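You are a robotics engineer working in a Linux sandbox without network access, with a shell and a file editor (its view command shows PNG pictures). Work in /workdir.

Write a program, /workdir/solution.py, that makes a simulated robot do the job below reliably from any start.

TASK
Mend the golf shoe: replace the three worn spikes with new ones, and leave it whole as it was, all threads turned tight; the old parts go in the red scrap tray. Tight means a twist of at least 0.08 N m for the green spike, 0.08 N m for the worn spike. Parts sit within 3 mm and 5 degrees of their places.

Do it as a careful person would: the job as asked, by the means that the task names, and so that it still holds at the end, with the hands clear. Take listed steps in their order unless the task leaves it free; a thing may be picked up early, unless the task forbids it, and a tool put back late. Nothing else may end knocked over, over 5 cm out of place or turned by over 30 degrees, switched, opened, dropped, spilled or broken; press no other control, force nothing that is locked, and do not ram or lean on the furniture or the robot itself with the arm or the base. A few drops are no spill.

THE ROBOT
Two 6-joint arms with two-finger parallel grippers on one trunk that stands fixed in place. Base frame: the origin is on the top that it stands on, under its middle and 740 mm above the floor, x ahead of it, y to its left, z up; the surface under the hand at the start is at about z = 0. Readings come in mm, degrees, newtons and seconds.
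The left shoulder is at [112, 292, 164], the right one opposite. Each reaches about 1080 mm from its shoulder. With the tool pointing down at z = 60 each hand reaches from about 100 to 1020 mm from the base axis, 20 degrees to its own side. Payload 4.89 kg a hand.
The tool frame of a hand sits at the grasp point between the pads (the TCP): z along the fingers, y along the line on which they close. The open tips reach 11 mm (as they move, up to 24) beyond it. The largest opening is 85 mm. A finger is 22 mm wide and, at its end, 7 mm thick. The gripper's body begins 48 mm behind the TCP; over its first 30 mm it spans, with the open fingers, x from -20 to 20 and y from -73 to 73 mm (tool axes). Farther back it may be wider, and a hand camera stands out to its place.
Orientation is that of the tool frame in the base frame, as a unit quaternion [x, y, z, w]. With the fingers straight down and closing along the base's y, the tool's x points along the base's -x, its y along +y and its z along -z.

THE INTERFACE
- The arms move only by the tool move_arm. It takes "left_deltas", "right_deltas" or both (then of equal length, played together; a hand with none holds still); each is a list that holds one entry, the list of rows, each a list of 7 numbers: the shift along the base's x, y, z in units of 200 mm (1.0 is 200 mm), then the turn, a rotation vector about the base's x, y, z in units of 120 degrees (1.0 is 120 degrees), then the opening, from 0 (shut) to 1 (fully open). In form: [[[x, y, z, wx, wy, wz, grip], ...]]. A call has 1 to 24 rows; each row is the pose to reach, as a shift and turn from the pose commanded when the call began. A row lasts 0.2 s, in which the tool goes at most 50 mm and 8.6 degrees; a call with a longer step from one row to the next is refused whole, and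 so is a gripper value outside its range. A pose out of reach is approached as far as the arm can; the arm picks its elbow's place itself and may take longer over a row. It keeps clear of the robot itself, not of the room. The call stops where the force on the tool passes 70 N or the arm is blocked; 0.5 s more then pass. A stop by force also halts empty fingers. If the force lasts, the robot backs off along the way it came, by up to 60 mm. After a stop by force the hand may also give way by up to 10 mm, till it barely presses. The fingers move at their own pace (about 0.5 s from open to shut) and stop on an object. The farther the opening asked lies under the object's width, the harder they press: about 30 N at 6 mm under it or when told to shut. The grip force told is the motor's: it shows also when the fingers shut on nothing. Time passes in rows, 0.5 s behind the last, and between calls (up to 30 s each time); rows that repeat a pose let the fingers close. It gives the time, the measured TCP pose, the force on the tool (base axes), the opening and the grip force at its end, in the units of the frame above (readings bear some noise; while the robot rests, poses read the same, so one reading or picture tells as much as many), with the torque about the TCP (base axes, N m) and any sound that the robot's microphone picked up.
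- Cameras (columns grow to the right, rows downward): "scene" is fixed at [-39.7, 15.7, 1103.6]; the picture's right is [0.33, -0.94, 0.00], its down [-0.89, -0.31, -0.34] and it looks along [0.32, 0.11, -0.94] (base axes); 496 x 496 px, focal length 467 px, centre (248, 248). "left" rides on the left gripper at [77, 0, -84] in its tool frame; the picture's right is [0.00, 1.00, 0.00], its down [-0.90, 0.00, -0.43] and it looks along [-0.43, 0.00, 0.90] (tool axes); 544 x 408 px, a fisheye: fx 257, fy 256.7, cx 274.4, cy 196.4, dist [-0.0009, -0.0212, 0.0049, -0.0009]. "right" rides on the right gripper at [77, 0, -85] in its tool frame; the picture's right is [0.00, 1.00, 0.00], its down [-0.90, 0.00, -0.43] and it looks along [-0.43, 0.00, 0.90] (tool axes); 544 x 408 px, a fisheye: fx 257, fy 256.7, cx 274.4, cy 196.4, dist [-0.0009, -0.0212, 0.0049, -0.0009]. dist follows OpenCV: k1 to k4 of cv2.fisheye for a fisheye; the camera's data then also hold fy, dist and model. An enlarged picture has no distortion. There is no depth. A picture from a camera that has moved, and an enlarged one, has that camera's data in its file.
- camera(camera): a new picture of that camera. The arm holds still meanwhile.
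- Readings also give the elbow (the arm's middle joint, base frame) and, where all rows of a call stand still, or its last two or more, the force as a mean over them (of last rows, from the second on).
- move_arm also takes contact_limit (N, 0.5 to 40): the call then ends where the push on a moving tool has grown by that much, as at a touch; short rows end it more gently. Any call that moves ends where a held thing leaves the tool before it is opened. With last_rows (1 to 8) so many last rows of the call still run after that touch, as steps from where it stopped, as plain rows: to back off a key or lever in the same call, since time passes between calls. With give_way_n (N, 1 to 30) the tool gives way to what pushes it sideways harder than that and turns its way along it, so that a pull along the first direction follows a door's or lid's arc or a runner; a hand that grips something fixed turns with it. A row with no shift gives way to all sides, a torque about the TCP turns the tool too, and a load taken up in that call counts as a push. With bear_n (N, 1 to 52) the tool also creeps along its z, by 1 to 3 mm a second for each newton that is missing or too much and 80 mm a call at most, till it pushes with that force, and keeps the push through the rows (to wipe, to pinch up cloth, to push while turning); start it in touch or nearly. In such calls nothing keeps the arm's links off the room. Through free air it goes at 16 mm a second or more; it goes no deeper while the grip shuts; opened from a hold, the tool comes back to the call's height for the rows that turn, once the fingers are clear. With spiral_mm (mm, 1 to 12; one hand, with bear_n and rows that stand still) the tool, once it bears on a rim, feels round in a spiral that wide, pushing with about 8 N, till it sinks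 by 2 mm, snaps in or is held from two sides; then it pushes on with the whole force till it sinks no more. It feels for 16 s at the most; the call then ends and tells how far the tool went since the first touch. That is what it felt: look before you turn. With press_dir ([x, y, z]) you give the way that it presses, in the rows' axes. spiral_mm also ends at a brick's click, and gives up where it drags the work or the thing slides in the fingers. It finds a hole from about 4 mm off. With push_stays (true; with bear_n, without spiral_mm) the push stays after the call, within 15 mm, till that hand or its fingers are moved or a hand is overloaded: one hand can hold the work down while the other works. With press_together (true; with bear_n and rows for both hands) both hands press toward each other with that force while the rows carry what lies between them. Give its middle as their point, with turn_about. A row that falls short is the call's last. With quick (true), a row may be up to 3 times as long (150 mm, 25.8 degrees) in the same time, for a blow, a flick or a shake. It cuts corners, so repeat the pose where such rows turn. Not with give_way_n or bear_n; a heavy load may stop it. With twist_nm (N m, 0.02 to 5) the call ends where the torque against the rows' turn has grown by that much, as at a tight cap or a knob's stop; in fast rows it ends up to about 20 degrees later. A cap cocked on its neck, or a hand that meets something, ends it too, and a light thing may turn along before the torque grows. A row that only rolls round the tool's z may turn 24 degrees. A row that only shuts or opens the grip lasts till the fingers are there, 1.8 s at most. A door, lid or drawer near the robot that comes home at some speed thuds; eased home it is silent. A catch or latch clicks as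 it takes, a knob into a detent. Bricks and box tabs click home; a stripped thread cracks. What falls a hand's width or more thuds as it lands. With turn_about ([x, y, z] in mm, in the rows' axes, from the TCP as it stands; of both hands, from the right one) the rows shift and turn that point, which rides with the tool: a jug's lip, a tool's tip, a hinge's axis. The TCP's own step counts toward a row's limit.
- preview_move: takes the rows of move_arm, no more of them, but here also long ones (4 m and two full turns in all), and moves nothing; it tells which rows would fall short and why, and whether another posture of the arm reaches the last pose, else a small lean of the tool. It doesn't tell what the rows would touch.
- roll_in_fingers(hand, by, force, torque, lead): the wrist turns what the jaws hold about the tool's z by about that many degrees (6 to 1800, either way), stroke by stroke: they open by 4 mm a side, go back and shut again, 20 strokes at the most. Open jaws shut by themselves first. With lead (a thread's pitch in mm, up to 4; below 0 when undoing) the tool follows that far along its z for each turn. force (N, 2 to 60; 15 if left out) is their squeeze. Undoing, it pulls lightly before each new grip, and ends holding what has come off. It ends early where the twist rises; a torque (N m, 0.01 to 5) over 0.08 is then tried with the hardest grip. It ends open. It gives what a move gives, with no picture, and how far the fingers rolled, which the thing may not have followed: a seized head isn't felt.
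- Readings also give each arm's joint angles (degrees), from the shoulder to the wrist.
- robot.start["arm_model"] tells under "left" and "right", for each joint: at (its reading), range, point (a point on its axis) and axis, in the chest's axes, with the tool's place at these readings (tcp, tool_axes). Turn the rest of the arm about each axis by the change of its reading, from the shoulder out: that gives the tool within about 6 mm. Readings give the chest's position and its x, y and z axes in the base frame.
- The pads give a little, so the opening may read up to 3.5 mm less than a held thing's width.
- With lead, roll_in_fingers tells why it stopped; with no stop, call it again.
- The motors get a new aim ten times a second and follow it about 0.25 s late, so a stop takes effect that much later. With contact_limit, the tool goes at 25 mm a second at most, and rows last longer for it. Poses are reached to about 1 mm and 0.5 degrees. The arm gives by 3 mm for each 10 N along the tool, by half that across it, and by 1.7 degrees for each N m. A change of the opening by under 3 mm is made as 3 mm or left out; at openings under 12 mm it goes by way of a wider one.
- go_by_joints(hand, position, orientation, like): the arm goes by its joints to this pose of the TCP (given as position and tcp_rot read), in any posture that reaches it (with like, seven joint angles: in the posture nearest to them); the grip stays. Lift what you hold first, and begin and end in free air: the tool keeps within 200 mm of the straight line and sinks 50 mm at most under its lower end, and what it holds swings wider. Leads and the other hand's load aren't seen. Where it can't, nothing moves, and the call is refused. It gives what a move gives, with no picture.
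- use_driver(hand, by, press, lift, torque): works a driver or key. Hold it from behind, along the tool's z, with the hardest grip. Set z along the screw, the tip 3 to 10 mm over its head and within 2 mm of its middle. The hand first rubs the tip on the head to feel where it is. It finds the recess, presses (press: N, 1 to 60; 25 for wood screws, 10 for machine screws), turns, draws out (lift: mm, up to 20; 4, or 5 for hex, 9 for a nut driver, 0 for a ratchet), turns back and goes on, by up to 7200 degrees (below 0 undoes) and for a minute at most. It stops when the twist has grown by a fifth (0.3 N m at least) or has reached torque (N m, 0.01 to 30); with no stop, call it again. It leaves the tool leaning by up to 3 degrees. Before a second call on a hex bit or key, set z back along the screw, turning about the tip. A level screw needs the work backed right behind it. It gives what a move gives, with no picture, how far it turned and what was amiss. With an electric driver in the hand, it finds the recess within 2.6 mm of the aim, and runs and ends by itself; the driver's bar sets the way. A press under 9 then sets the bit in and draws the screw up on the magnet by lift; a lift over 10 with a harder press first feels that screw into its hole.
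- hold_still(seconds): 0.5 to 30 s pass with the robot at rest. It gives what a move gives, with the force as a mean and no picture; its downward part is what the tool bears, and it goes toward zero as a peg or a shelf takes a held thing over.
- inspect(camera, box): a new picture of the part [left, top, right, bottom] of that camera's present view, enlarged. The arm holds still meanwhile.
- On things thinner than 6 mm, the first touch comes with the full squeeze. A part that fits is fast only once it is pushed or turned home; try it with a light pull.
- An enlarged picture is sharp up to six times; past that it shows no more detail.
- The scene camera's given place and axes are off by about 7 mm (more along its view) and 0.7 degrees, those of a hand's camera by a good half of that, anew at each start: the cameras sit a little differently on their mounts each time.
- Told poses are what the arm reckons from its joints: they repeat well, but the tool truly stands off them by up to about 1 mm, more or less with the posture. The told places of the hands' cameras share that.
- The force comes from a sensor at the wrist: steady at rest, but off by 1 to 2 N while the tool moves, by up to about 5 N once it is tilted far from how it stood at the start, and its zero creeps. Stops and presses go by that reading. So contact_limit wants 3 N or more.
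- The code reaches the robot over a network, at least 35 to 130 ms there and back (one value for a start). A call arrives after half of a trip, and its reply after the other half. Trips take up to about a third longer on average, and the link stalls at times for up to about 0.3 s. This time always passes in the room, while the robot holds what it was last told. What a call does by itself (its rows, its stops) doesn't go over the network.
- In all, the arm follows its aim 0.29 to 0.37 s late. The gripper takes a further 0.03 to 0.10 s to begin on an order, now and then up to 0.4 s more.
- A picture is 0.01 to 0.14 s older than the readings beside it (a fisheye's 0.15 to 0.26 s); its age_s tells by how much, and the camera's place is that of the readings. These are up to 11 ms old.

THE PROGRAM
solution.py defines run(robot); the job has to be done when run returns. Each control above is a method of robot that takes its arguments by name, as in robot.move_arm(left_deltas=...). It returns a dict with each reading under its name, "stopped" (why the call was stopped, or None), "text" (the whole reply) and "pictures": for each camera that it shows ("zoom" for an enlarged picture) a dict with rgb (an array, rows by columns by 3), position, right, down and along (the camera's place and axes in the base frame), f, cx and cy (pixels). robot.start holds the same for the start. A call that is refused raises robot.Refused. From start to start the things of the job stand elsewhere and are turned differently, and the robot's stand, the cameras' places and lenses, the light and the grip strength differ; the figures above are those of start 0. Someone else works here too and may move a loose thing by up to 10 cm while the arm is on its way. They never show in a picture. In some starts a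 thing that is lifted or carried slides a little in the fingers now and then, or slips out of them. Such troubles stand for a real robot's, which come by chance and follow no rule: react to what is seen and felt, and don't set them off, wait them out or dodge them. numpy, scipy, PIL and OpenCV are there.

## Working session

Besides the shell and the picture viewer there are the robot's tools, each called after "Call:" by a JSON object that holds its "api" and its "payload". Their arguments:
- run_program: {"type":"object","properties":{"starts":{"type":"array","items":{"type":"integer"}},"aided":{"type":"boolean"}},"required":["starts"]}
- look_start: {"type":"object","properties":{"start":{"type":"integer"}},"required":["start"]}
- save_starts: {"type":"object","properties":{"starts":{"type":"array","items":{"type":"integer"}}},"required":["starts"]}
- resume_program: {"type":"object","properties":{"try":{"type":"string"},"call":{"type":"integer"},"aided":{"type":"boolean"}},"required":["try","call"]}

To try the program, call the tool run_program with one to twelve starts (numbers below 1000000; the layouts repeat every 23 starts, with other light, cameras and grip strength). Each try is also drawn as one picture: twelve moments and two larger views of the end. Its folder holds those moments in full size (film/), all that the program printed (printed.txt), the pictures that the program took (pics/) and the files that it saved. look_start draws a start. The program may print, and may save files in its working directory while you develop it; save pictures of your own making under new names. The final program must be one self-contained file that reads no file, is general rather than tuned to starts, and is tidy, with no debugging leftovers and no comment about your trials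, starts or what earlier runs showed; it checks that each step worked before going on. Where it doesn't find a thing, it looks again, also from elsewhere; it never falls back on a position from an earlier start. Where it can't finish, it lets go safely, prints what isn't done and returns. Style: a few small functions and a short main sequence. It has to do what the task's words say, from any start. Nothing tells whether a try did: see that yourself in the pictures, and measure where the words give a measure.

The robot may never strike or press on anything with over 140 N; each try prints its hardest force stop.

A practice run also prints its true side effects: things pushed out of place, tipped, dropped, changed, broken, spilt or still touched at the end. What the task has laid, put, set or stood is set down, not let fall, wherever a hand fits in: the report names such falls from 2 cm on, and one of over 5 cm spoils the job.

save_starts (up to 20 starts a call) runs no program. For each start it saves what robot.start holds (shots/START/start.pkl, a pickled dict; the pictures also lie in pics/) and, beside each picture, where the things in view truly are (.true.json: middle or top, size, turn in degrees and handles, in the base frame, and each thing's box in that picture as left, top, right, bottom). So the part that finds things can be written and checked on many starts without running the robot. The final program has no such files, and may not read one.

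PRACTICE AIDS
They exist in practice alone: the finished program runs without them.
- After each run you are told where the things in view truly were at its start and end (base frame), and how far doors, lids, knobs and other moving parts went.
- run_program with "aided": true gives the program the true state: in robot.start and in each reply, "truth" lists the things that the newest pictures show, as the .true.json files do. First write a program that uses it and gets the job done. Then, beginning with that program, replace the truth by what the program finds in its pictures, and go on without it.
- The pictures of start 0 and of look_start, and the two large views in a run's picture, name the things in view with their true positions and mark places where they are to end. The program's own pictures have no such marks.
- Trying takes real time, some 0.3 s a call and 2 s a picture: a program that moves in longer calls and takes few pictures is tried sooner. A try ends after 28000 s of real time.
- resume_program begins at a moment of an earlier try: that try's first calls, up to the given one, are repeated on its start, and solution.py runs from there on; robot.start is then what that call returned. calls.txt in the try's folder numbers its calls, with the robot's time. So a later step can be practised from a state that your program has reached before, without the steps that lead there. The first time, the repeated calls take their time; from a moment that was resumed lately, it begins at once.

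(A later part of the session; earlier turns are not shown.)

View /workdir/dev/m0.png

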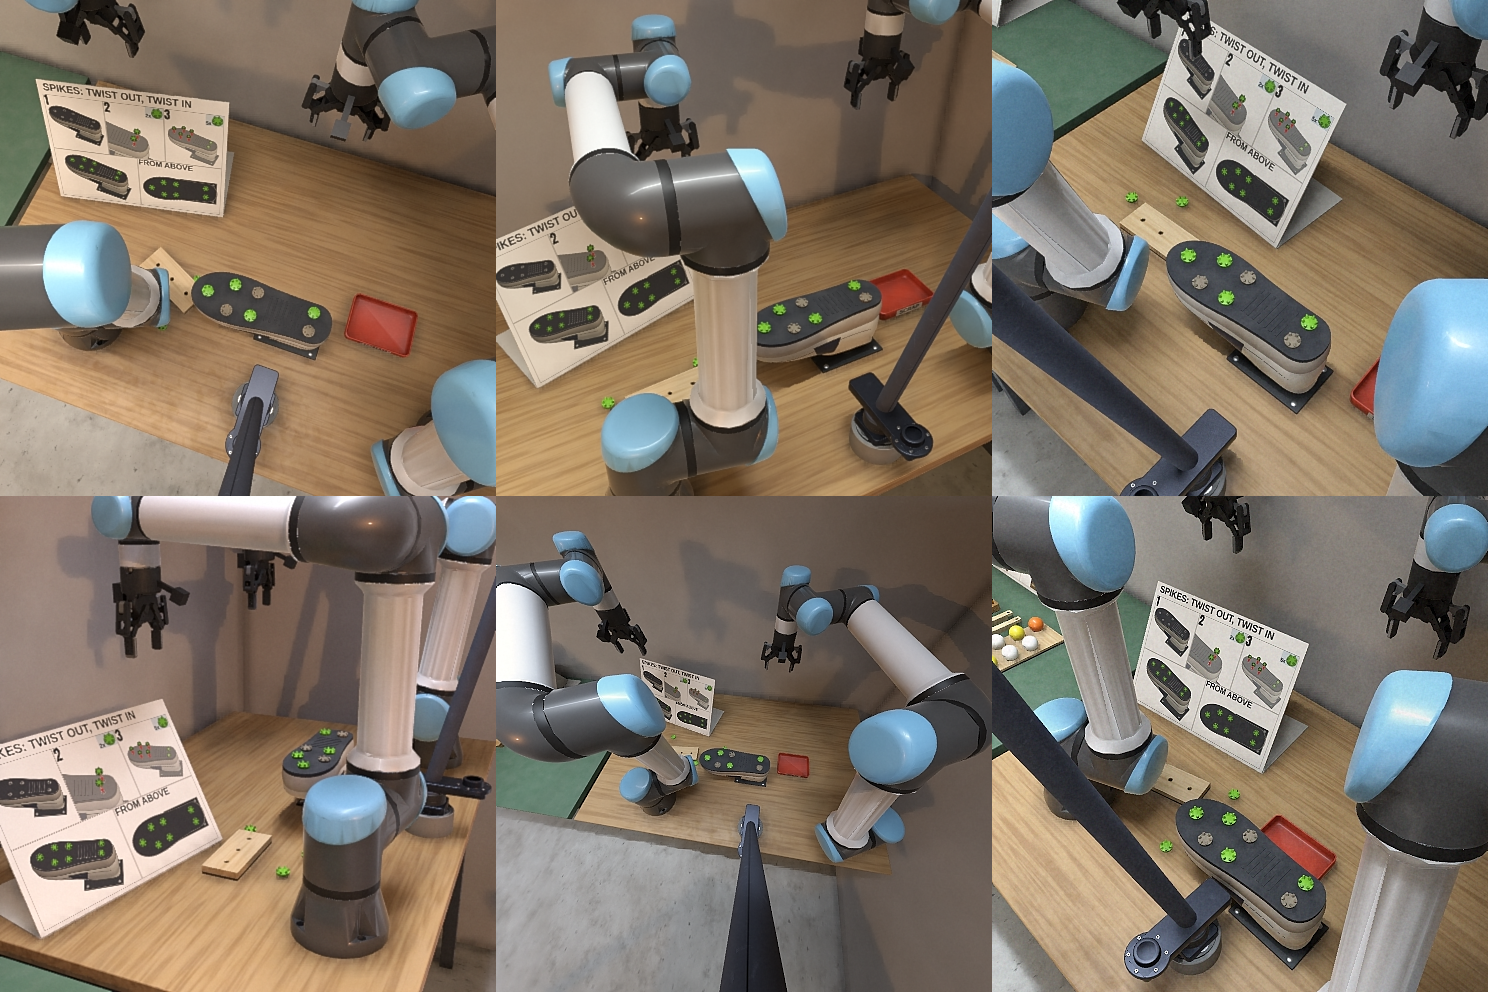

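View /workdir/dev/m1.png

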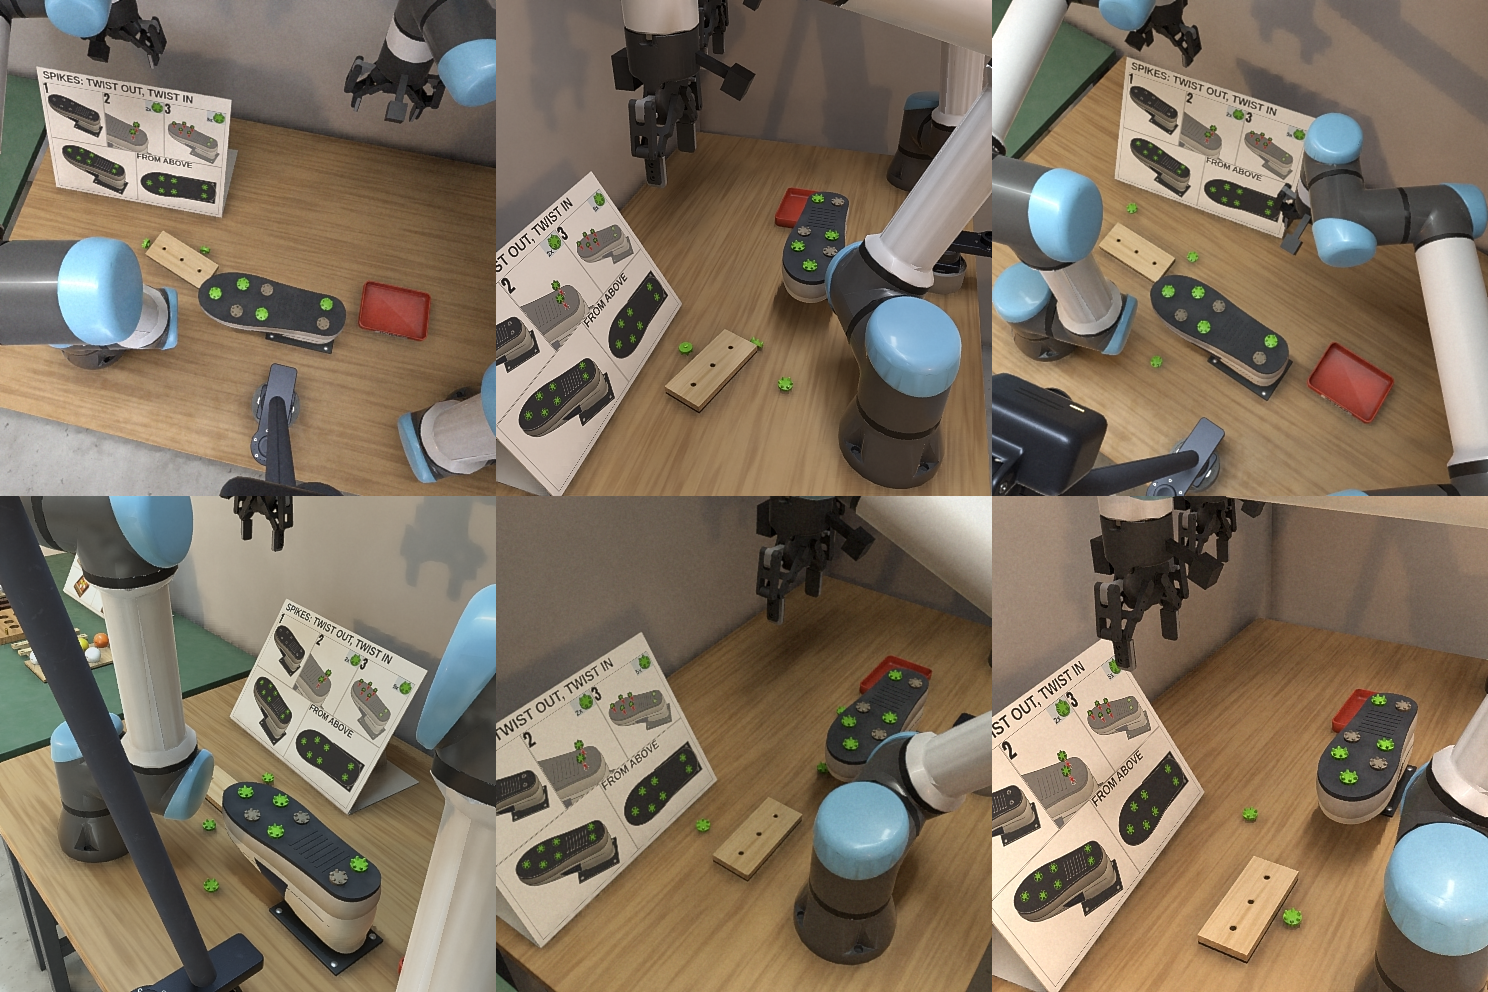

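View /workdir/dev/m2.png

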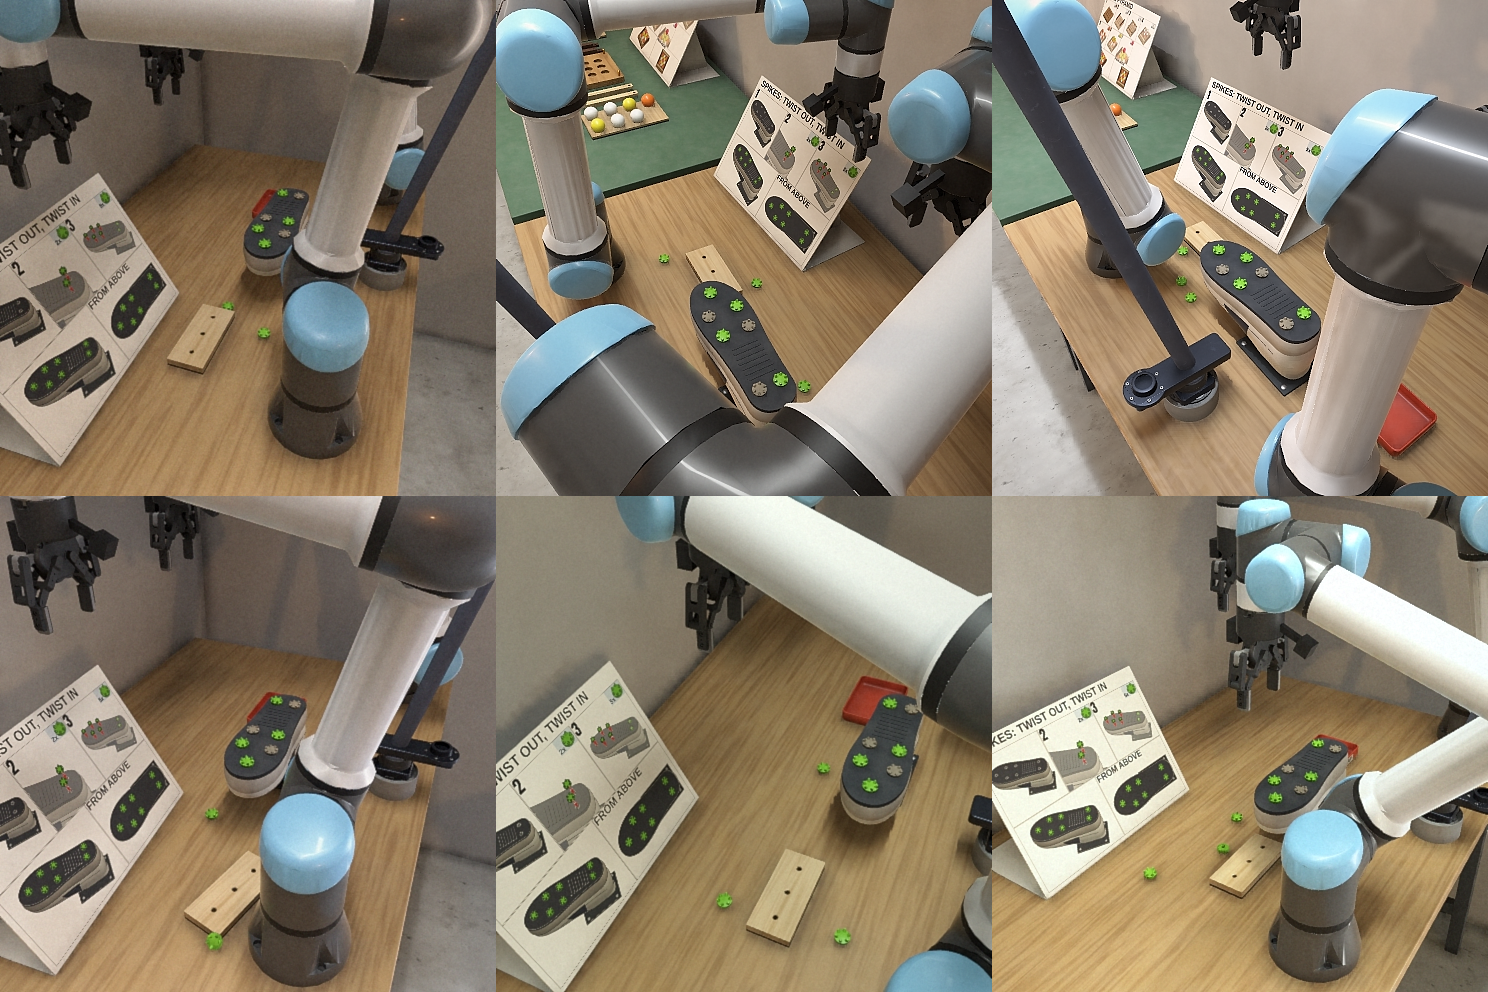

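View /workdir/dev/m3.png

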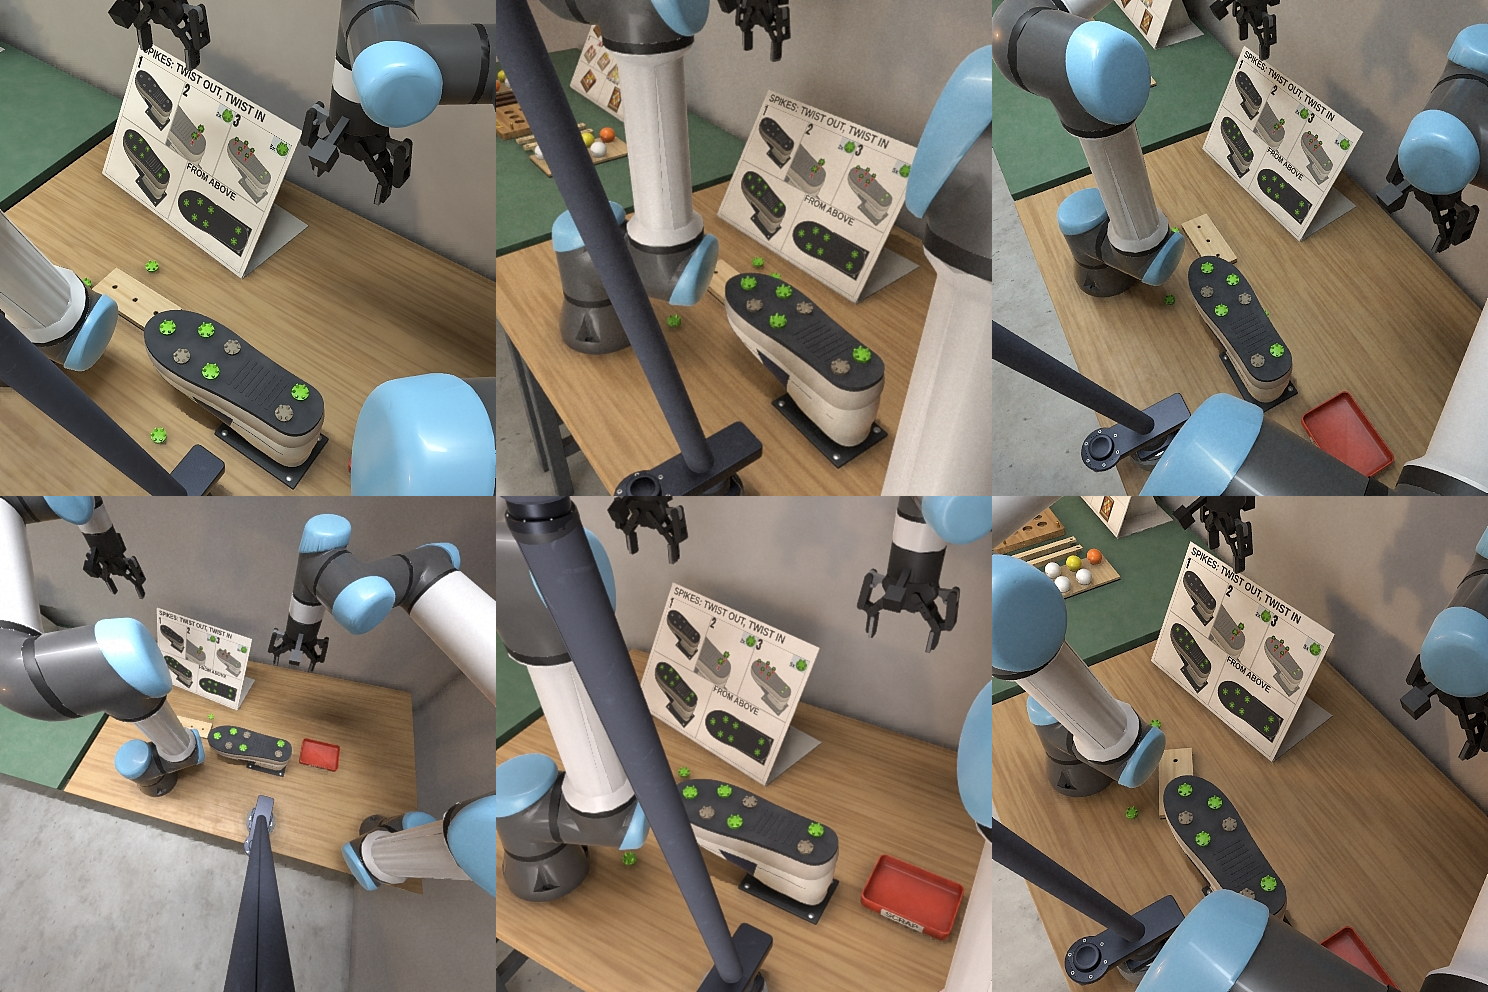

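```bash
cd /workdir; cat > dev/base.py <<'E'
import numpy as np, pickle, cv2
from scipy.spatial.transform import Rotation as Rot
np.set_printoptions(precision=2,suppress=True,linewidth=200)
def down(yaw): return Rot.from_euler('z',yaw,degrees=True)*Rot.from_quat([0,1,0,0])
class Arm:
    def __init__(s,robot,side):
        s.r=robot; s.side=side; s.last=robot.start
        s.p=np.array(robot.start[side+'_position'],float); s.R=Rot.from_quat(robot.start[side+'_tcp_rot']); s.g=min(85,robot.start[side+'_finger_gap'])
    def get(s,k): return np.array(s.last[s.side+'_'+k])
    def sync(s):
        s.p=s.get('position').astype(float); s.R=Rot.from_quat(s.get('tcp_rot'))
    def move(s,p=None,R=None,g=None,step=45,astep=8,hold=0,**kw):
        p=s.p if p is None else np.array(p,float); R=s.R if R is None else R
        if g is not None: s.g=g
        while True:
            d=p-s.p; w=(R*s.R.inv()).as_rotvec(degrees=True)
            n=max(1,int(np.ceil(max(np.linalg.norm(d)/step,np.linalg.norm(w)/astep))))
            fr=[min(1,(i+1)/n) for i in range(min(24,n+hold))]
            rows=[[*(d*f/200),*(w*f/120),s.g/85] for f in fr]
            s.last=s.r.move_arm(**{s.side+'_deltas':[[[float(x) for x in r] for r in rows]]},**kw)
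            if s.last['stopped']:
                print('STOP',s.last['stopped']); s.sync(); return s.last
            s.p=s.p+d*fr[-1]; s.R=Rot.from_rotvec(w*fr[-1],degrees=True)*s.R
            if fr[-1]>=1: return s.last
    def show(s,tag=''):
        print(tag,s.side,'t',s.last['clock'],'p',s.get('position'),'cmd',s.p,'F',s.get('force'),'T',s.get('ft_torque'),'gap',s.get('finger_gap'),s.get('finger_force'),'q',s.get('joint angles'))
def project(pic,P):
    P=np.atleast_2d(P)-pic['position']
    x,y,z=P@pic['right'],P@pic['down'],P@pic['along']
    if pic.get('model')=='fisheye':
        r=np.hypot(x,y); th=np.arctan2(r,z); k=pic['dist']
        td=th*(1+k[0]*th**2+k[1]*th**4+k[2]*th**6+k[3]*th**8); s=td/np.maximum(r,1e-9)
    else: s=1/z
    return np.stack([pic['cx']+pic['f']*x*s,pic['cy']+pic.get('fy',pic['f'])*y*s],-1)
def zoom(robot,cam,pic,P,half):
    u,v=project(pic,P)[0]
    return robot.inspect(camera=cam,box=[int(u-half),int(v-half),int(u+half),int(v+half)])
E
cat > dev/e1.py <<'E'
def run(robot):
    L=Arm(robot,'left');R=Arm(robot,'right')
    print([k for k in dir(robot) if not k.startswith('_')])
    print(robot.start['truth'])
    r=R.move([300,0,300],down(0)); print(r['text']); print(r.keys(), r['pictures'].keys())
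    r=R.move([200,30,220],down(90)); R.show()
    r=robot.camera(camera='right'); print(r['text']); print(r.keys()); pic=r['pictures']['right']
    r=zoom(robot,'right',pic,[208,66,143],45); print(r['text'],{k:(v if k!='rgb' else v.shape) for k,v in r['pictures']['zoom'].items()})
    zoom(robot,'right',pic,[157,66,143],45)
    R.move([250,330,230],down(0)); R.show()
    pic=robot.camera(camera='right')['pictures']['right']
    zoom(robot,'right',pic,[420,420,133],150)
    R.move([250,330,130],down(90)); R.show()
    pic=robot.camera(camera='right')['pictures']['right']
    zoom(robot,'right',pic,[238,439,8],40)
    zoom(robot,'right',pic,[224,218,11],40)
    r=robot.inspect(camera='scene',box=[30,60,240,230])
    r=robot.preview_move(right_deltas=[[[0,1,0,0,0,0,1],[0,2,0,0,0,0,1]]]); print(r)
    r=robot.preview_move(left_deltas=[[[-1,0,0,0,0,0,1],[-1.2,0,-2,0,0,0,1]]]); print(r)
E
cat dev/base.py dev/e1.py > solution.py
cat > dev/lay.py <<'E'
import json,numpy as np,cv2
def things(s):
    T={}
    for s in (s,s+23):
      for c in ['scene','left','right']:
        try:
          for t in json.load(open(f'shots/{s}/pics/000_{c}.true.json'))['things']:
            T[(t['name'],tuple(t.get('centre',t.get('top'))[:2]))]=t
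        except FileNotFoundError: pass
    return list(T.values())
if __name__=='__main__':
  ims=[]
  for s in range(23):
    im=np.full((270,380,3),255,np.uint8); k=.36
    px=lambda p:(int((650-p[1])*k),int((680-p[0])*k))
    for y in(420,-420): cv2.circle(im,px((60,y)),int(75*k),(90,90,90),-1)
    cv2.circle(im,px((0,0)),int(45*k),(90,90,90),-1)
    for t in things(s):
        c=t.get('centre',t.get('top'))
        if t['name'].endswith('spike'):
            col=(0,200,0) if 'green' in t['name'] else (100,100,100)
            if t['tilt']: col=(255,0,0); cv2.putText(im,str(t['tilt']),px(c),0,.4,(0,0,0))
            cv2.circle(im,px(c),4,col,-1 if c[2]<50 else 1)
            if c[2]>50 and c[0]%50==28: cv2.rectangle(im,px((c[0]+55,c[1]+30)),px((c[0]-45,c[1]-260)),(0,0,0))
        else:
            b=cv2.boxPoints(((c[0],c[1]),t['size'][:2],t['yaw']))
            cv2.polylines(im,[np.array([px(p) for p in b])],True,(0,0,255) if 'tray' in t['name'] else (0,120,200))
    cv2.putText(im,str(s),(340,20),0,.6,(0,0,0)); im[0]=0; im[:,0]=0
    ims.append(im)
  ims.append(im*0)
  cv2.imwrite('dev/lay.png',np.vstack([np.hstack(ims[i*4:i*4+4]) for i in range(6)]))
E
python3 dev/lay.py
```

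```text
(no output)
```

Call:
{"api": "run_program", "payload": {"starts": [0], "aided": true}}

```text
start 0: the program crashed; ended at 9 s after 8 calls; force stops 0; side effects: none; picture: runs/003_start0/film.png
truly, at the start (base frame, mm): green spike middle [205.0, -56.0, 141.0], turned -90.0 degrees; green spike middle [97.0, 259.0, 8.0], turned -170.0 degrees; green spike middle [238.0, 439.0, 8.0], turned 131.0 degrees; green spike middle [157.0, 66.0, 141.0], turned -90.0 degrees; green spike middle [209.0, 116.0, 141.0], turned -90.0 degrees; green spike middle [224.0, 218.0, 11.0], turned 176.0 degrees; green spike middle [178.0, 166.0, 141.0], turned -90.0 degrees; worn spike middle [165.0, -56.0, 141.0], turned -90.0 degrees; worn spike middle [208.0, 66.0, 141.0], turned -90.0 degrees; worn spike middle [152.0, 116.0, 141.0], turned -90.0 degrees; red scrap tray top [260.0, -220.0, 4.0], turned -90.0 degrees; leaflet middle [456.0, 443.0, 133.0], turned -79.0 degrees
truly, at the end (base frame, mm): green spike middle [205.0, -56.0, 141.0], turned -90.0 degrees; green spike middle [97.0, 259.0, 8.0], turned -170.0 degrees; green spike middle [238.0, 439.0, 8.0], turned 131.0 degrees; green spike middle [157.0, 66.0, 141.0], turned -90.0 degrees; green spike middle [209.0, 116.0, 141.0], turned -90.0 degrees; green spike middle [224.0, 218.0, 11.0], turned 176.0 degrees; green spike middle [178.0, 166.0, 141.0], turned -90.0 degrees; worn spike middle [165.0, -56.0, 141.0], turned -90.0 degrees; worn spike middle [208.0, 66.0, 141.0], turned -90.0 degrees; worn spike middle [152.0, 116.0, 141.0], turned -90.0 degrees; red scrap tray top [260.0, -220.0, 4.0], turned -90.0 degrees; spike holder middle [205.0, 277.0, 9.0], turned -116.0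 degrees; leaflet middle [456.0, 443.0, 133.0], turned -79.0 degrees

left_finger_force: 0.1
left_joint angles: [-22.3, -10.6, 0.0, 87.9, 77.3, 90.0, -22.3]
left_elbow: [-10.0, 384.0, 582.0]
right_position: [299.8, -0.1, 300.3]
right_tcp_rot: [0.0, 1.0, 0.0, 0.001]
right_force: [0.2, 0.2, 0.6]
right_ft_torque: [-0.02, 0.03, 0.01]
right_finger_gap: 85.2
right_finger_force: 0.1
right_joint angles: [44.2, -3.3, 0.0, 100.1, 96.8, 90.1, 44.2]
right_elbow: [36.8, -432.0, 588.2]
right joints allow a turn about the tool's z of: [130.0, -220.0]
chest position: [0.0, 0.1, 163.9]
chest axes: [[1.0, 0.0, 0.0], [0.0, 1.0, 0.0], [0.0, 0.0, 1.0]]
dict_keys(['stopped', 'text', 'clock', 'left_position', 'left_tcp_rot', 'left_force', 'left_ft_torque', 'left_finger_gap', 'left_finger_force', 'left_joint angles', 'left_elbow', 'right_position', 'right_tcp_rot', 'right_force', 'right_ft_torque', 'right_finger_gap', 'right_finger_force', 'right_joint angles', 'right_elbow', "right joints allow a turn about the tool's z of", 'chest position', 'chest axes', 'truth', 'pictures']) dict_keys([])
 right t 4.8 p [200.2  30.2 220.2] cmd [200.  30. 220.] F [0.  0.1 0.4] T [-0.01  0.01  0.02] gap 85.2 0.1 q [ 56.4  -2.5   0.  111.3 108.8  90.3 -33.7]
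taken
dict_keys(['stopped', 'text', 'taken', 'truth', 'pictures'])
5.72 times; it has an f, cx and cy of its own {'position': array([200.4, -46.8, 304.9]), 'right': array([-1., -0., -0.]), 'down': array([-0.  ,  0.9 ,  0.43]), 'along': array([ 0.  ,  0.43, -0.9 ]), 'f': 1469.9, 'cx': 329.6, 'cy': 19.7, 'age_s': 0.221, 'rgb': (544, 544, 3)}
 right t 8.5 p [249.7 329.6 229.5] cmd [250. 330. 230.] F [ 0.1  0.2 -0.2] T [-0.03  0.01  0.01] gap 85.2 0.1 q [65.8 39.4  0.  53.6 93.  90.  65.9]
Traceback (most recent call last):
  File "solution.py", line 49, in run
    zoom(robot,'right',pic,[420,420,133],150)
    ~~~~^^^^^^^^^^^^^^^^^^^^^^^^^^^^^^^^^^^^^
  File "solution.py", line 37, in zoom
    return robot.inspect(camera=cam,box=[int(u-half),int(v-half),int(u+half),int(v+half)])
           ~~~~~~~~~~~~~^^^^^^^^^^^^^^^^^^^^^^^^^^^^^^^^^^^^^^^^^^^^^^^^^^^^^^^^^^^^^^^^^^
Refused: 468 is not a number from 0 to 408
```

View /workdir/dev/lay.png

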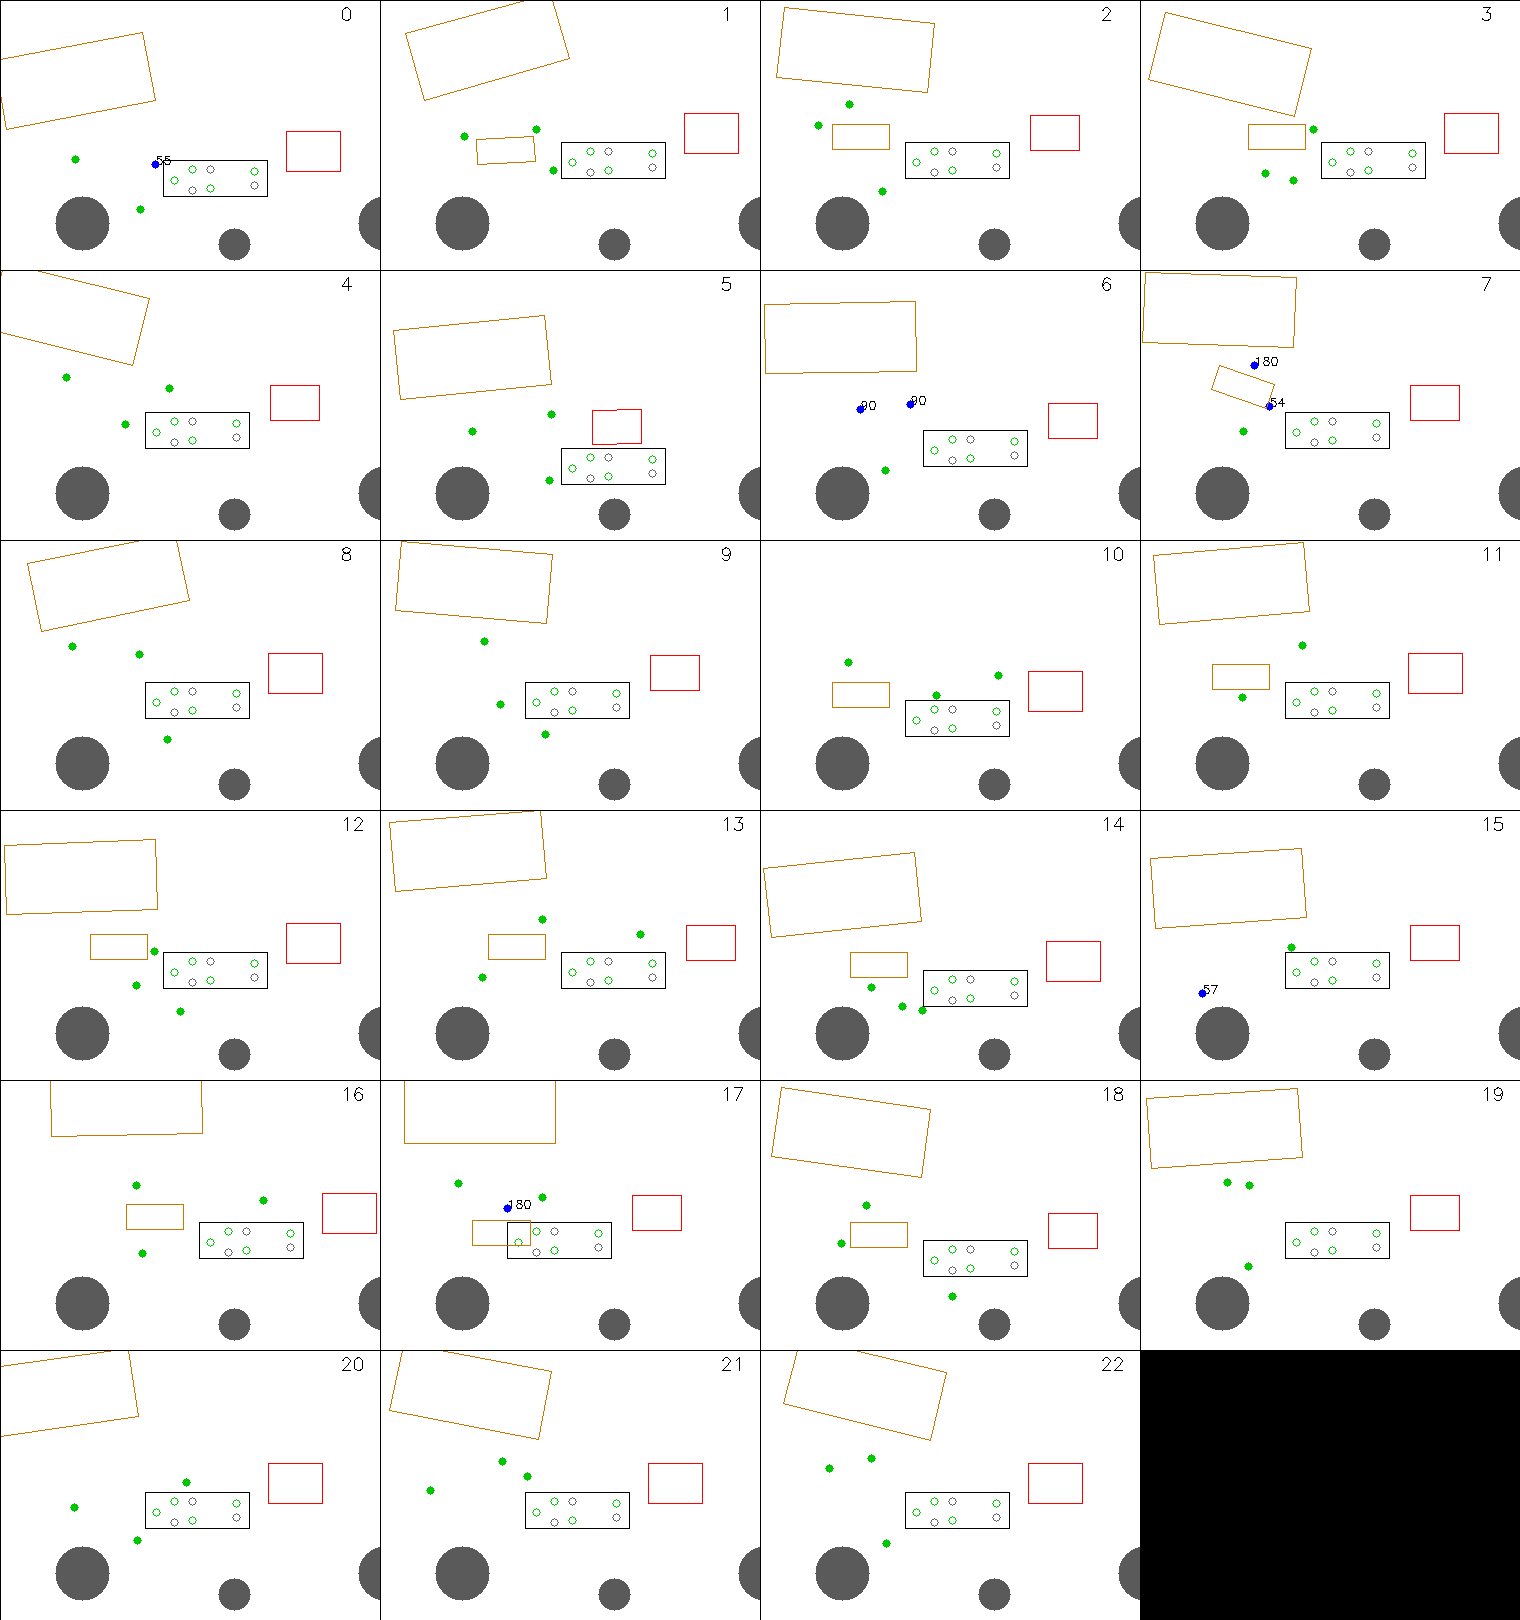

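```bash
cd /workdir; ls -R runs/003_start0; cat runs/003_start0/calls.txt | cut -c1-200; head -c 3000 runs/003_start0/printed.txt; cat > dev/mont.py <<'E'
import sys,numpy as np,cv2
out=sys.argv[1]; n=int(sys.argv[2]); fs=sys.argv[3:]
ims=[cv2.imread(f) for f in fs]
H=max(i.shape[0] for i in ims);W=max(i.shape[1] for i in ims)
rows=(len(ims)+n-1)//n
M=np.zeros((rows*H,n*W,3),np.uint8)
for k,i in enumerate(ims):
    M[k//n*H:k//n*H+i.shape[0],k%n*W:k%n*W+i.shape[1]]=i
    cv2.putText(M,fs[k].split('/')[-1][:-4],(k%n*W+3,k//n*H+16),0,.55,(0,255,255),2)
if M.shape[1]>1700: M=cv2.resize(M,None,fx=1700/M.shape[1],fy=1700/M.shape[1],interpolation=cv2.INTER_AREA)
cv2.imwrite(out,M)
E
python3 dev/mont.py dev/a.png 3 runs/003_start0/pics/*.png
```

```text
runs/003_start0:
calls.txt
film
film.png
pics
printed.txt
solution.py

runs/003_start0/film:
00_0s.png
01_0s.png
02_0s.png
03_5s.png
04_5s.png
05_5s.png
06_5s.png
07_5s.png
08_5s.png
09_9s.png
10_9s.png
11_9s.png

runs/003_start0/pics:
000_left.json
000_left.png
000_right.json
000_right.png
000_scene.json
000_scene.png
003_right.json
003_right.png
004_zoom.json
004_zoom.png
006_zoom.json
006_zoom.png
008_right.json
008_right.png
1 1.7 s move_arm
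2 4.8 s move_arm
3 4.9 s camera
4 5.0 s inspect
5 5.2 s inspect
6 8.5 s move_arm
7 8.6 s camera
['Refused', 'start']
[{'name': 'green spike', 'centre': [205.0, -56.0, 141.0], 'size': [24.0, 24.0, 15.0], 'yaw': -90.0, 'tilt': 0, 'foot_top_z': [133.0, 148.0]}, {'name': 'green spike', 'centre': [97.0, 259.0, 8.0], 'size': [24.0, 24.0, 15.0], 'yaw': -170.0, 'tilt': 0, 'foot_top_z': [0.0, 15.0]}, {'name': 'green spike', 'centre': [238.0, 439.0, 8.0], 'size': [24.0, 24.0, 15.0], 'yaw': 131.0, 'tilt': 0, 'foot_top_z': [0.0, 15.0]}, {'name': 'green spike', 'centre': [157.0, 66.0, 141.0], 'size': [24.0, 24.0, 15.0], 'yaw': -90.0, 'tilt': 0, 'foot_top_z': [133.0, 148.0]}, {'name': 'green spike', 'centre': [209.0, 116.0, 141.0], 'size': [24.0, 24.0, 15.0], 'yaw': -90.0, 'tilt': 0, 'foot_top_z': [133.0, 148.0]}, {'name': 'green spike', 'centre': [224.0, 218.0, 11.0], 'size': [24.0, 24.0, 15.0], 'yaw': 176.0, 'tilt': 55, 'foot_top_z': [-5.0, 27.0]}, {'name': 'green spike', 'centre': [178.0, 166.0, 141.0], 'size': [24.0, 24.0, 15.0], 'yaw': -90.0, 'tilt': 0, 'foot_top_z': [133.0, 148.0]}, {'name': 'worn spike', 'centre': [165.0, -56.0, 141.0], 'size': [24.0, 24.0, 15.0], 'yaw': -90.0, 'tilt': 0, 'foot_top_z': [133.0, 148.0]}, {'name': 'worn spike', 'centre': [208.0, 66.0, 141.0], 'size': [24.0, 24.0, 15.0], 'yaw': -90.0, 'tilt': 0, 'foot_top_z': [133.0, 148.0]}, {'name': 'worn spike', 'centre': [152.0, 116.0, 141.0], 'size': [24.0, 24.0, 15.0], 'yaw': -90.0, 'tilt': 0, 'foot_top_z': [133.0, 148.0]}, {'name': 'red scrap tray', 'top': [260.0, -220.0, 4.0], 'size': [136.0, 96.0], 'yaw': -90.0}, {'name': 'leaflet', 'centre': [456.0, 443.0, 133.0], 'size': [420.0, 193.0, 265.0], 'yaw': -79.0, 'tilt': 0, 'foot_top_z': [0.0, 265.0]}]
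clock: 1.7
left_position: [484.6, 449.6, 425.9]
left_tcp_rot: [-0.001, 1.0, 0.0, 0.0]
left_force: [-0.3, -0.1, -0.3]
left_ft_torque: [0.01, -0.04, -0.01]
left_finger_gap: 85.2
left_finger_force: 0.1
left_joint angles: [-22.3, -10.6, 0.0, 87.9, 77.3, 90.0, -22.3]
left_elbow: [-10.0, 384.0, 582.0]
right_position: [299.8, -0.1, 300.3]
right_tcp_rot: [0.0, 1.0, 0.0, 0.001]
right_force: [0.2, 0.2, 0.6]
right_ft_torque: [-0.02, 0.03, 0.01]
right_finger_gap: 85.2
right_finger_force: 0.1
right_joint angles: [44.2, -3.3, 0.0, 100.1, 96.8, 90.1, 44.2]
right_elbow: [36.8, -432.0, 588.2]
right joints allow a turn about the tool's z of: [130.0, -220.0]
chest position: [0.0, 0.1, 163.9]
chest axes: [[1.0, 0.0, 0.0], [0.0, 1.0, 0.0], [0.0, 0.0, 1.0]]
dict_keys(['stopped', 'text', 'clock', 'left_position', 'left_tcp_rot', 'left_force', 'left_ft_torque', 'left_finger_gap', 'left_finger_force', 'left_joint angles', 'left_elbow', 'right_position', 'right_tcp_rot', 'right_force', 'right_ft_torque', 'right_finger_gap', 'right_finger_force', 'right_joint angles', 'right_elbow', "right joints allow a turn about the tool's z of", 'chest position', 'chest axes', 'truth', 'pictures']) dict_keys([])
 right t 4.8 p [200.2  30.2 220.2] cmd [200.  30. 220.] F [0.  0.1 0.4] T [-0.01  0.01  0.02] gap 85.2 0.1 q [ 56.4  -2.5   0.  111.3 108.8  90.3 -33.7]
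taken
di
```

View /workdir/dev/a.png

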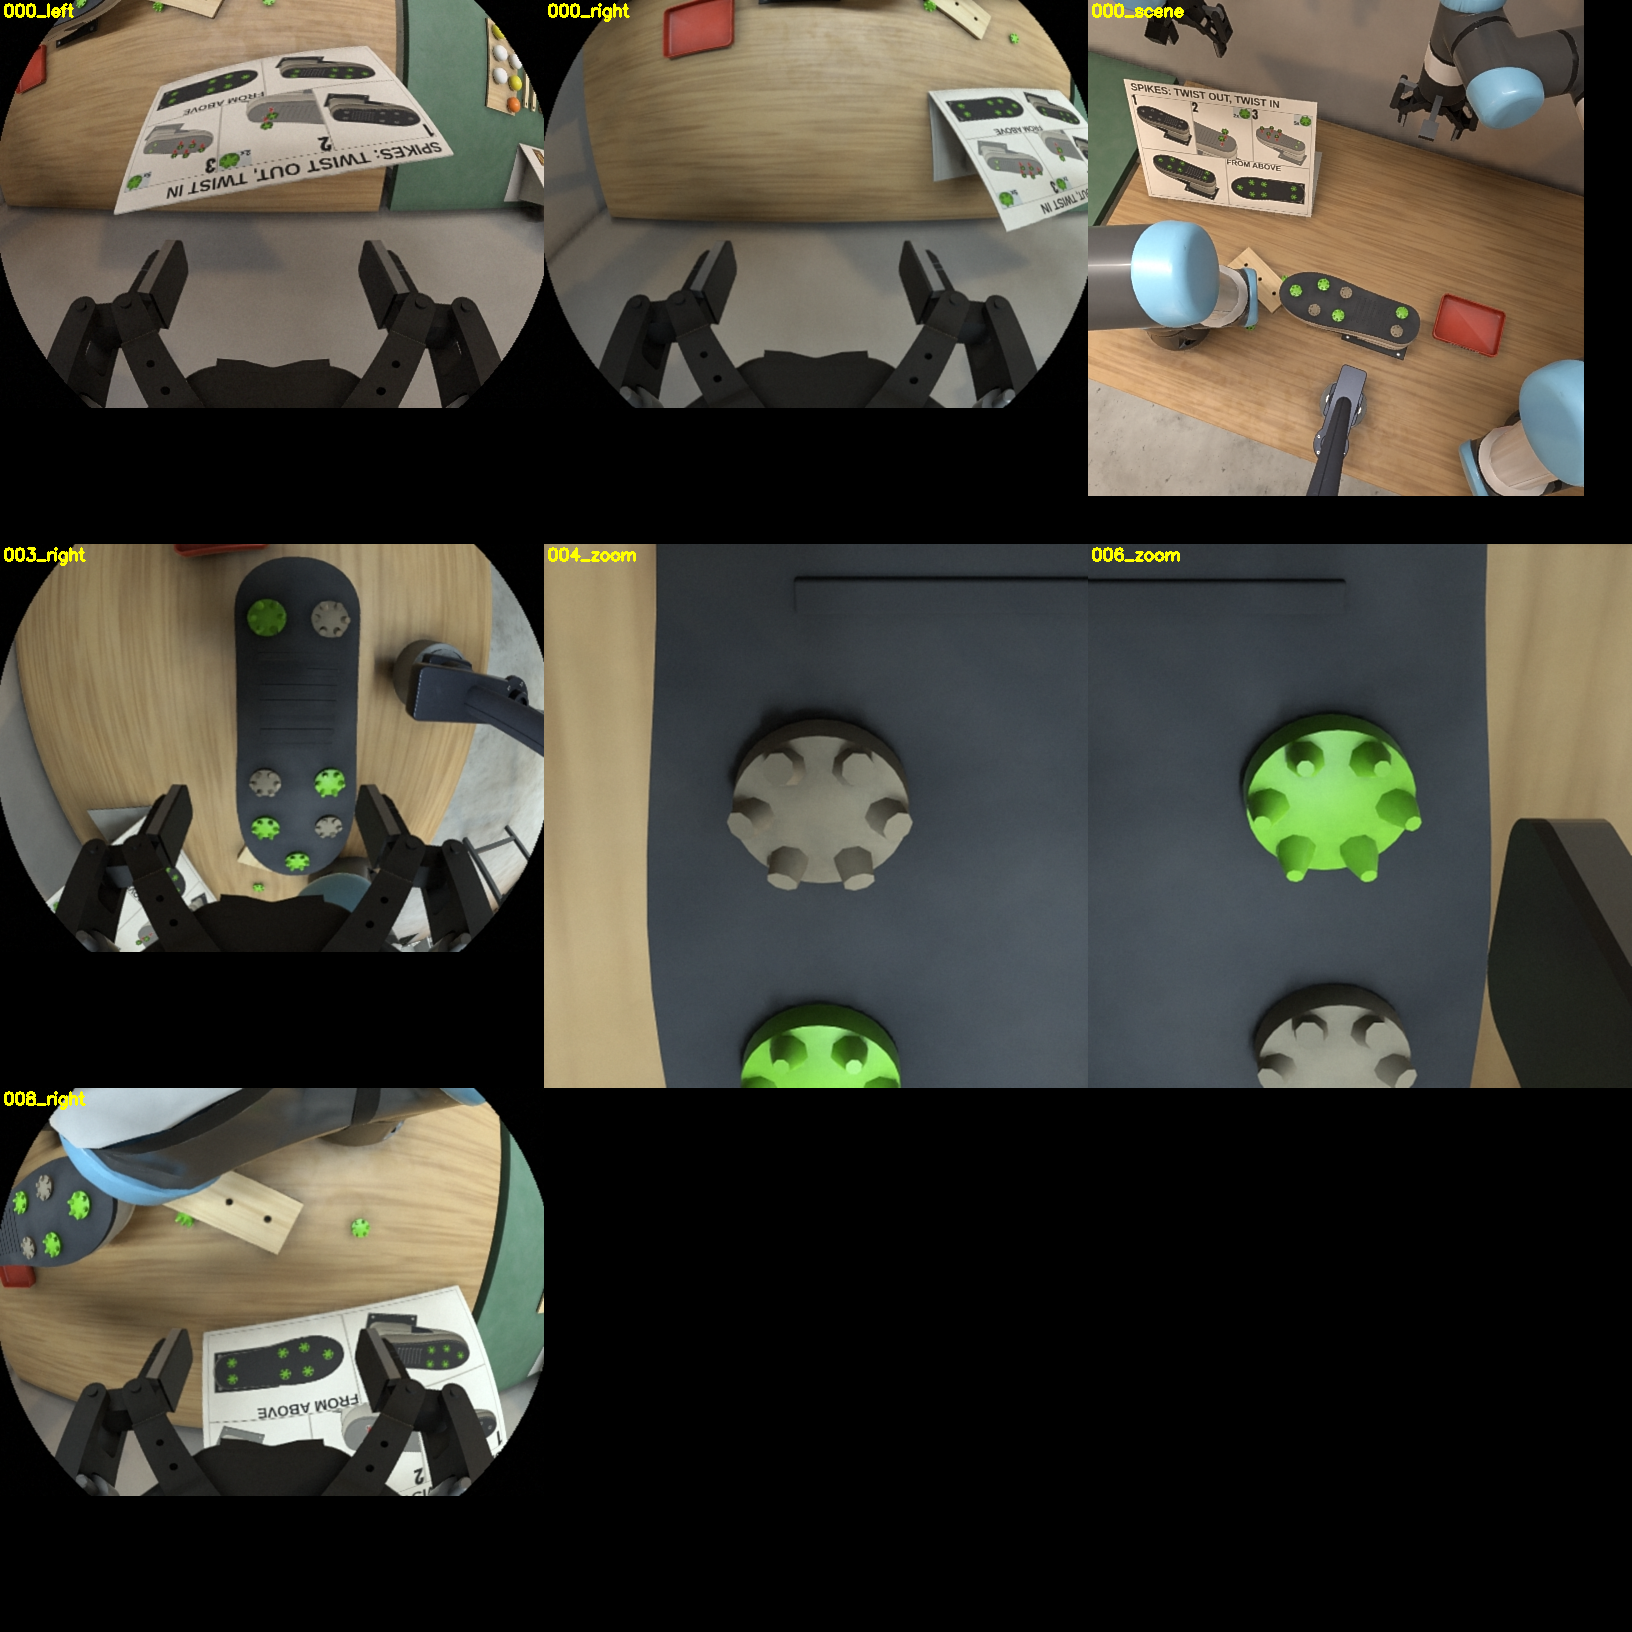

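```bash
cd /workdir; python3 - <<'E'
s=open('dev/base.py').read()
s=s[:s.index('def zoom')]+'''
def zoom(robot,cam,pic,P,half):
    u,v=project(pic,P)[0]; H,W=pic['rgb'].shape[:2]
    u=np.clip(u,half,W-half); v=np.clip(v,half,H-half)
    return robot.inspect(camera=cam,box=[int(u-half),int(v-half),int(u+half),int(v+half)])
def brief(r):
    return ' | '.join(l for l in r['text'].split('\\n') if not l.startswith(('left_','right_','chest','clock')))
def lookat(eye,target,up=(0,0,1)):
    a=np.array(target,float)-eye; a/=np.linalg.norm(a); rt=np.cross(a,up); rt/=np.linalg.norm(rt); dn=np.cross(a,rt)
    C=np.array([[0,1,0],[-.9027,0,-.4302],[-.4302,0,.9027]])
    R=Rot.from_matrix(np.array([rt,dn,a]).T@C)
    return np.array(eye)-R.apply([77,0,-85]),R
def spikes(r): return [(t['name'][:5],t['centre'],t['yaw'],t['tilt']) for t in r.get('truth',[]) if t['name'].endswith('spike')]
'''
open('dev/base.py','w').write(s)
E
cat > dev/e2.py <<'E'
def run(robot):
    L=Arm(robot,'left');R=Arm(robot,'right')
    W=np.array([258,116,141.])
    R.move([258,116,260],down(90),g=36); R.show()
    L.move([480,300,430]); 
    p,Q=lookat([440,100,230],W)
    print(p,Q.as_matrix())
    p,Q=lookat([400,230,175],W,up=(0,0,-1))
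    print(p,Q.as_matrix())
    R.move([258,116,175]); R.show()
    r=R.move([258,116,150],step=2,contact_limit=4); R.show('touch'); print(brief(r))
    R.move(R.p+[0,0,2.5]); R.show()
    pic=robot.camera(camera='right')['pictures']['right']
    zoom(robot,'right',pic,W,60)
    for i in range(3):
        R.last=r=robot.roll_in_fingers(hand='right',by=-720,lead=-1.0,force=25,torque=0.3); R.show('roll'); print(brief(r),r['stopped'],R.get('tcp_rot'))
        r=robot.camera(camera='right');pic=r['pictures']['right']; print(spikes(r))
        zoom(robot,'right',pic,W,60)
        if R.get('finger_force')>3: break
    R.sync(); R.g=18
    R.move(R.p+[0,0,25],step=3,contact_limit=8); R.show('lift')
    r=robot.camera(camera='right');pic=r['pictures']['right']; print(spikes(r))
    zoom(robot,'right',pic,W+[0,0,10],60)
    R.move(R.p+[0,0,60]);R.move(R=down(90)); R.move([258,116+60,200])
    r=robot.camera(camera='right');pic=r['pictures']['right']; print(spikes(r))
    zoom(robot,'right',pic,W,45)
    R.move([310,-170,200]); R.move([310,-170,50]); r=R.move([310,-170,20],step=3,contact_limit=4); R.show('tray')
    R.move(g=36); R.move([310,-170,80])
    r=robot.camera(camera='right');pic=r['pictures']['right']; print(spikes(r))
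    zoom(robot,'right',pic,[310,-170,10],45)
    R.move([310,-170,220]); R.move([400,100,220])
    G=np.array([371,309,8.])
    p,Q=lookat([400,170,95],G); print(p)
    R.move(p+[0,0,150],Q,g=85); R.move(p+[0,0,25],contact_limit=8); R.show()
    r=robot.camera(camera='right');pic=r['pictures']['right']; print(spikes(r))
    zoom(robot,'right',pic,G,45)
    zoom(robot,'right',pic,[259,166,141],45)
    zoom(robot,'right',pic,[230,216,100],100)
    R.move(p+[0,0,150])
E
cat dev/base.py dev/e2.py > solution.py
```

```text
(no output)
```

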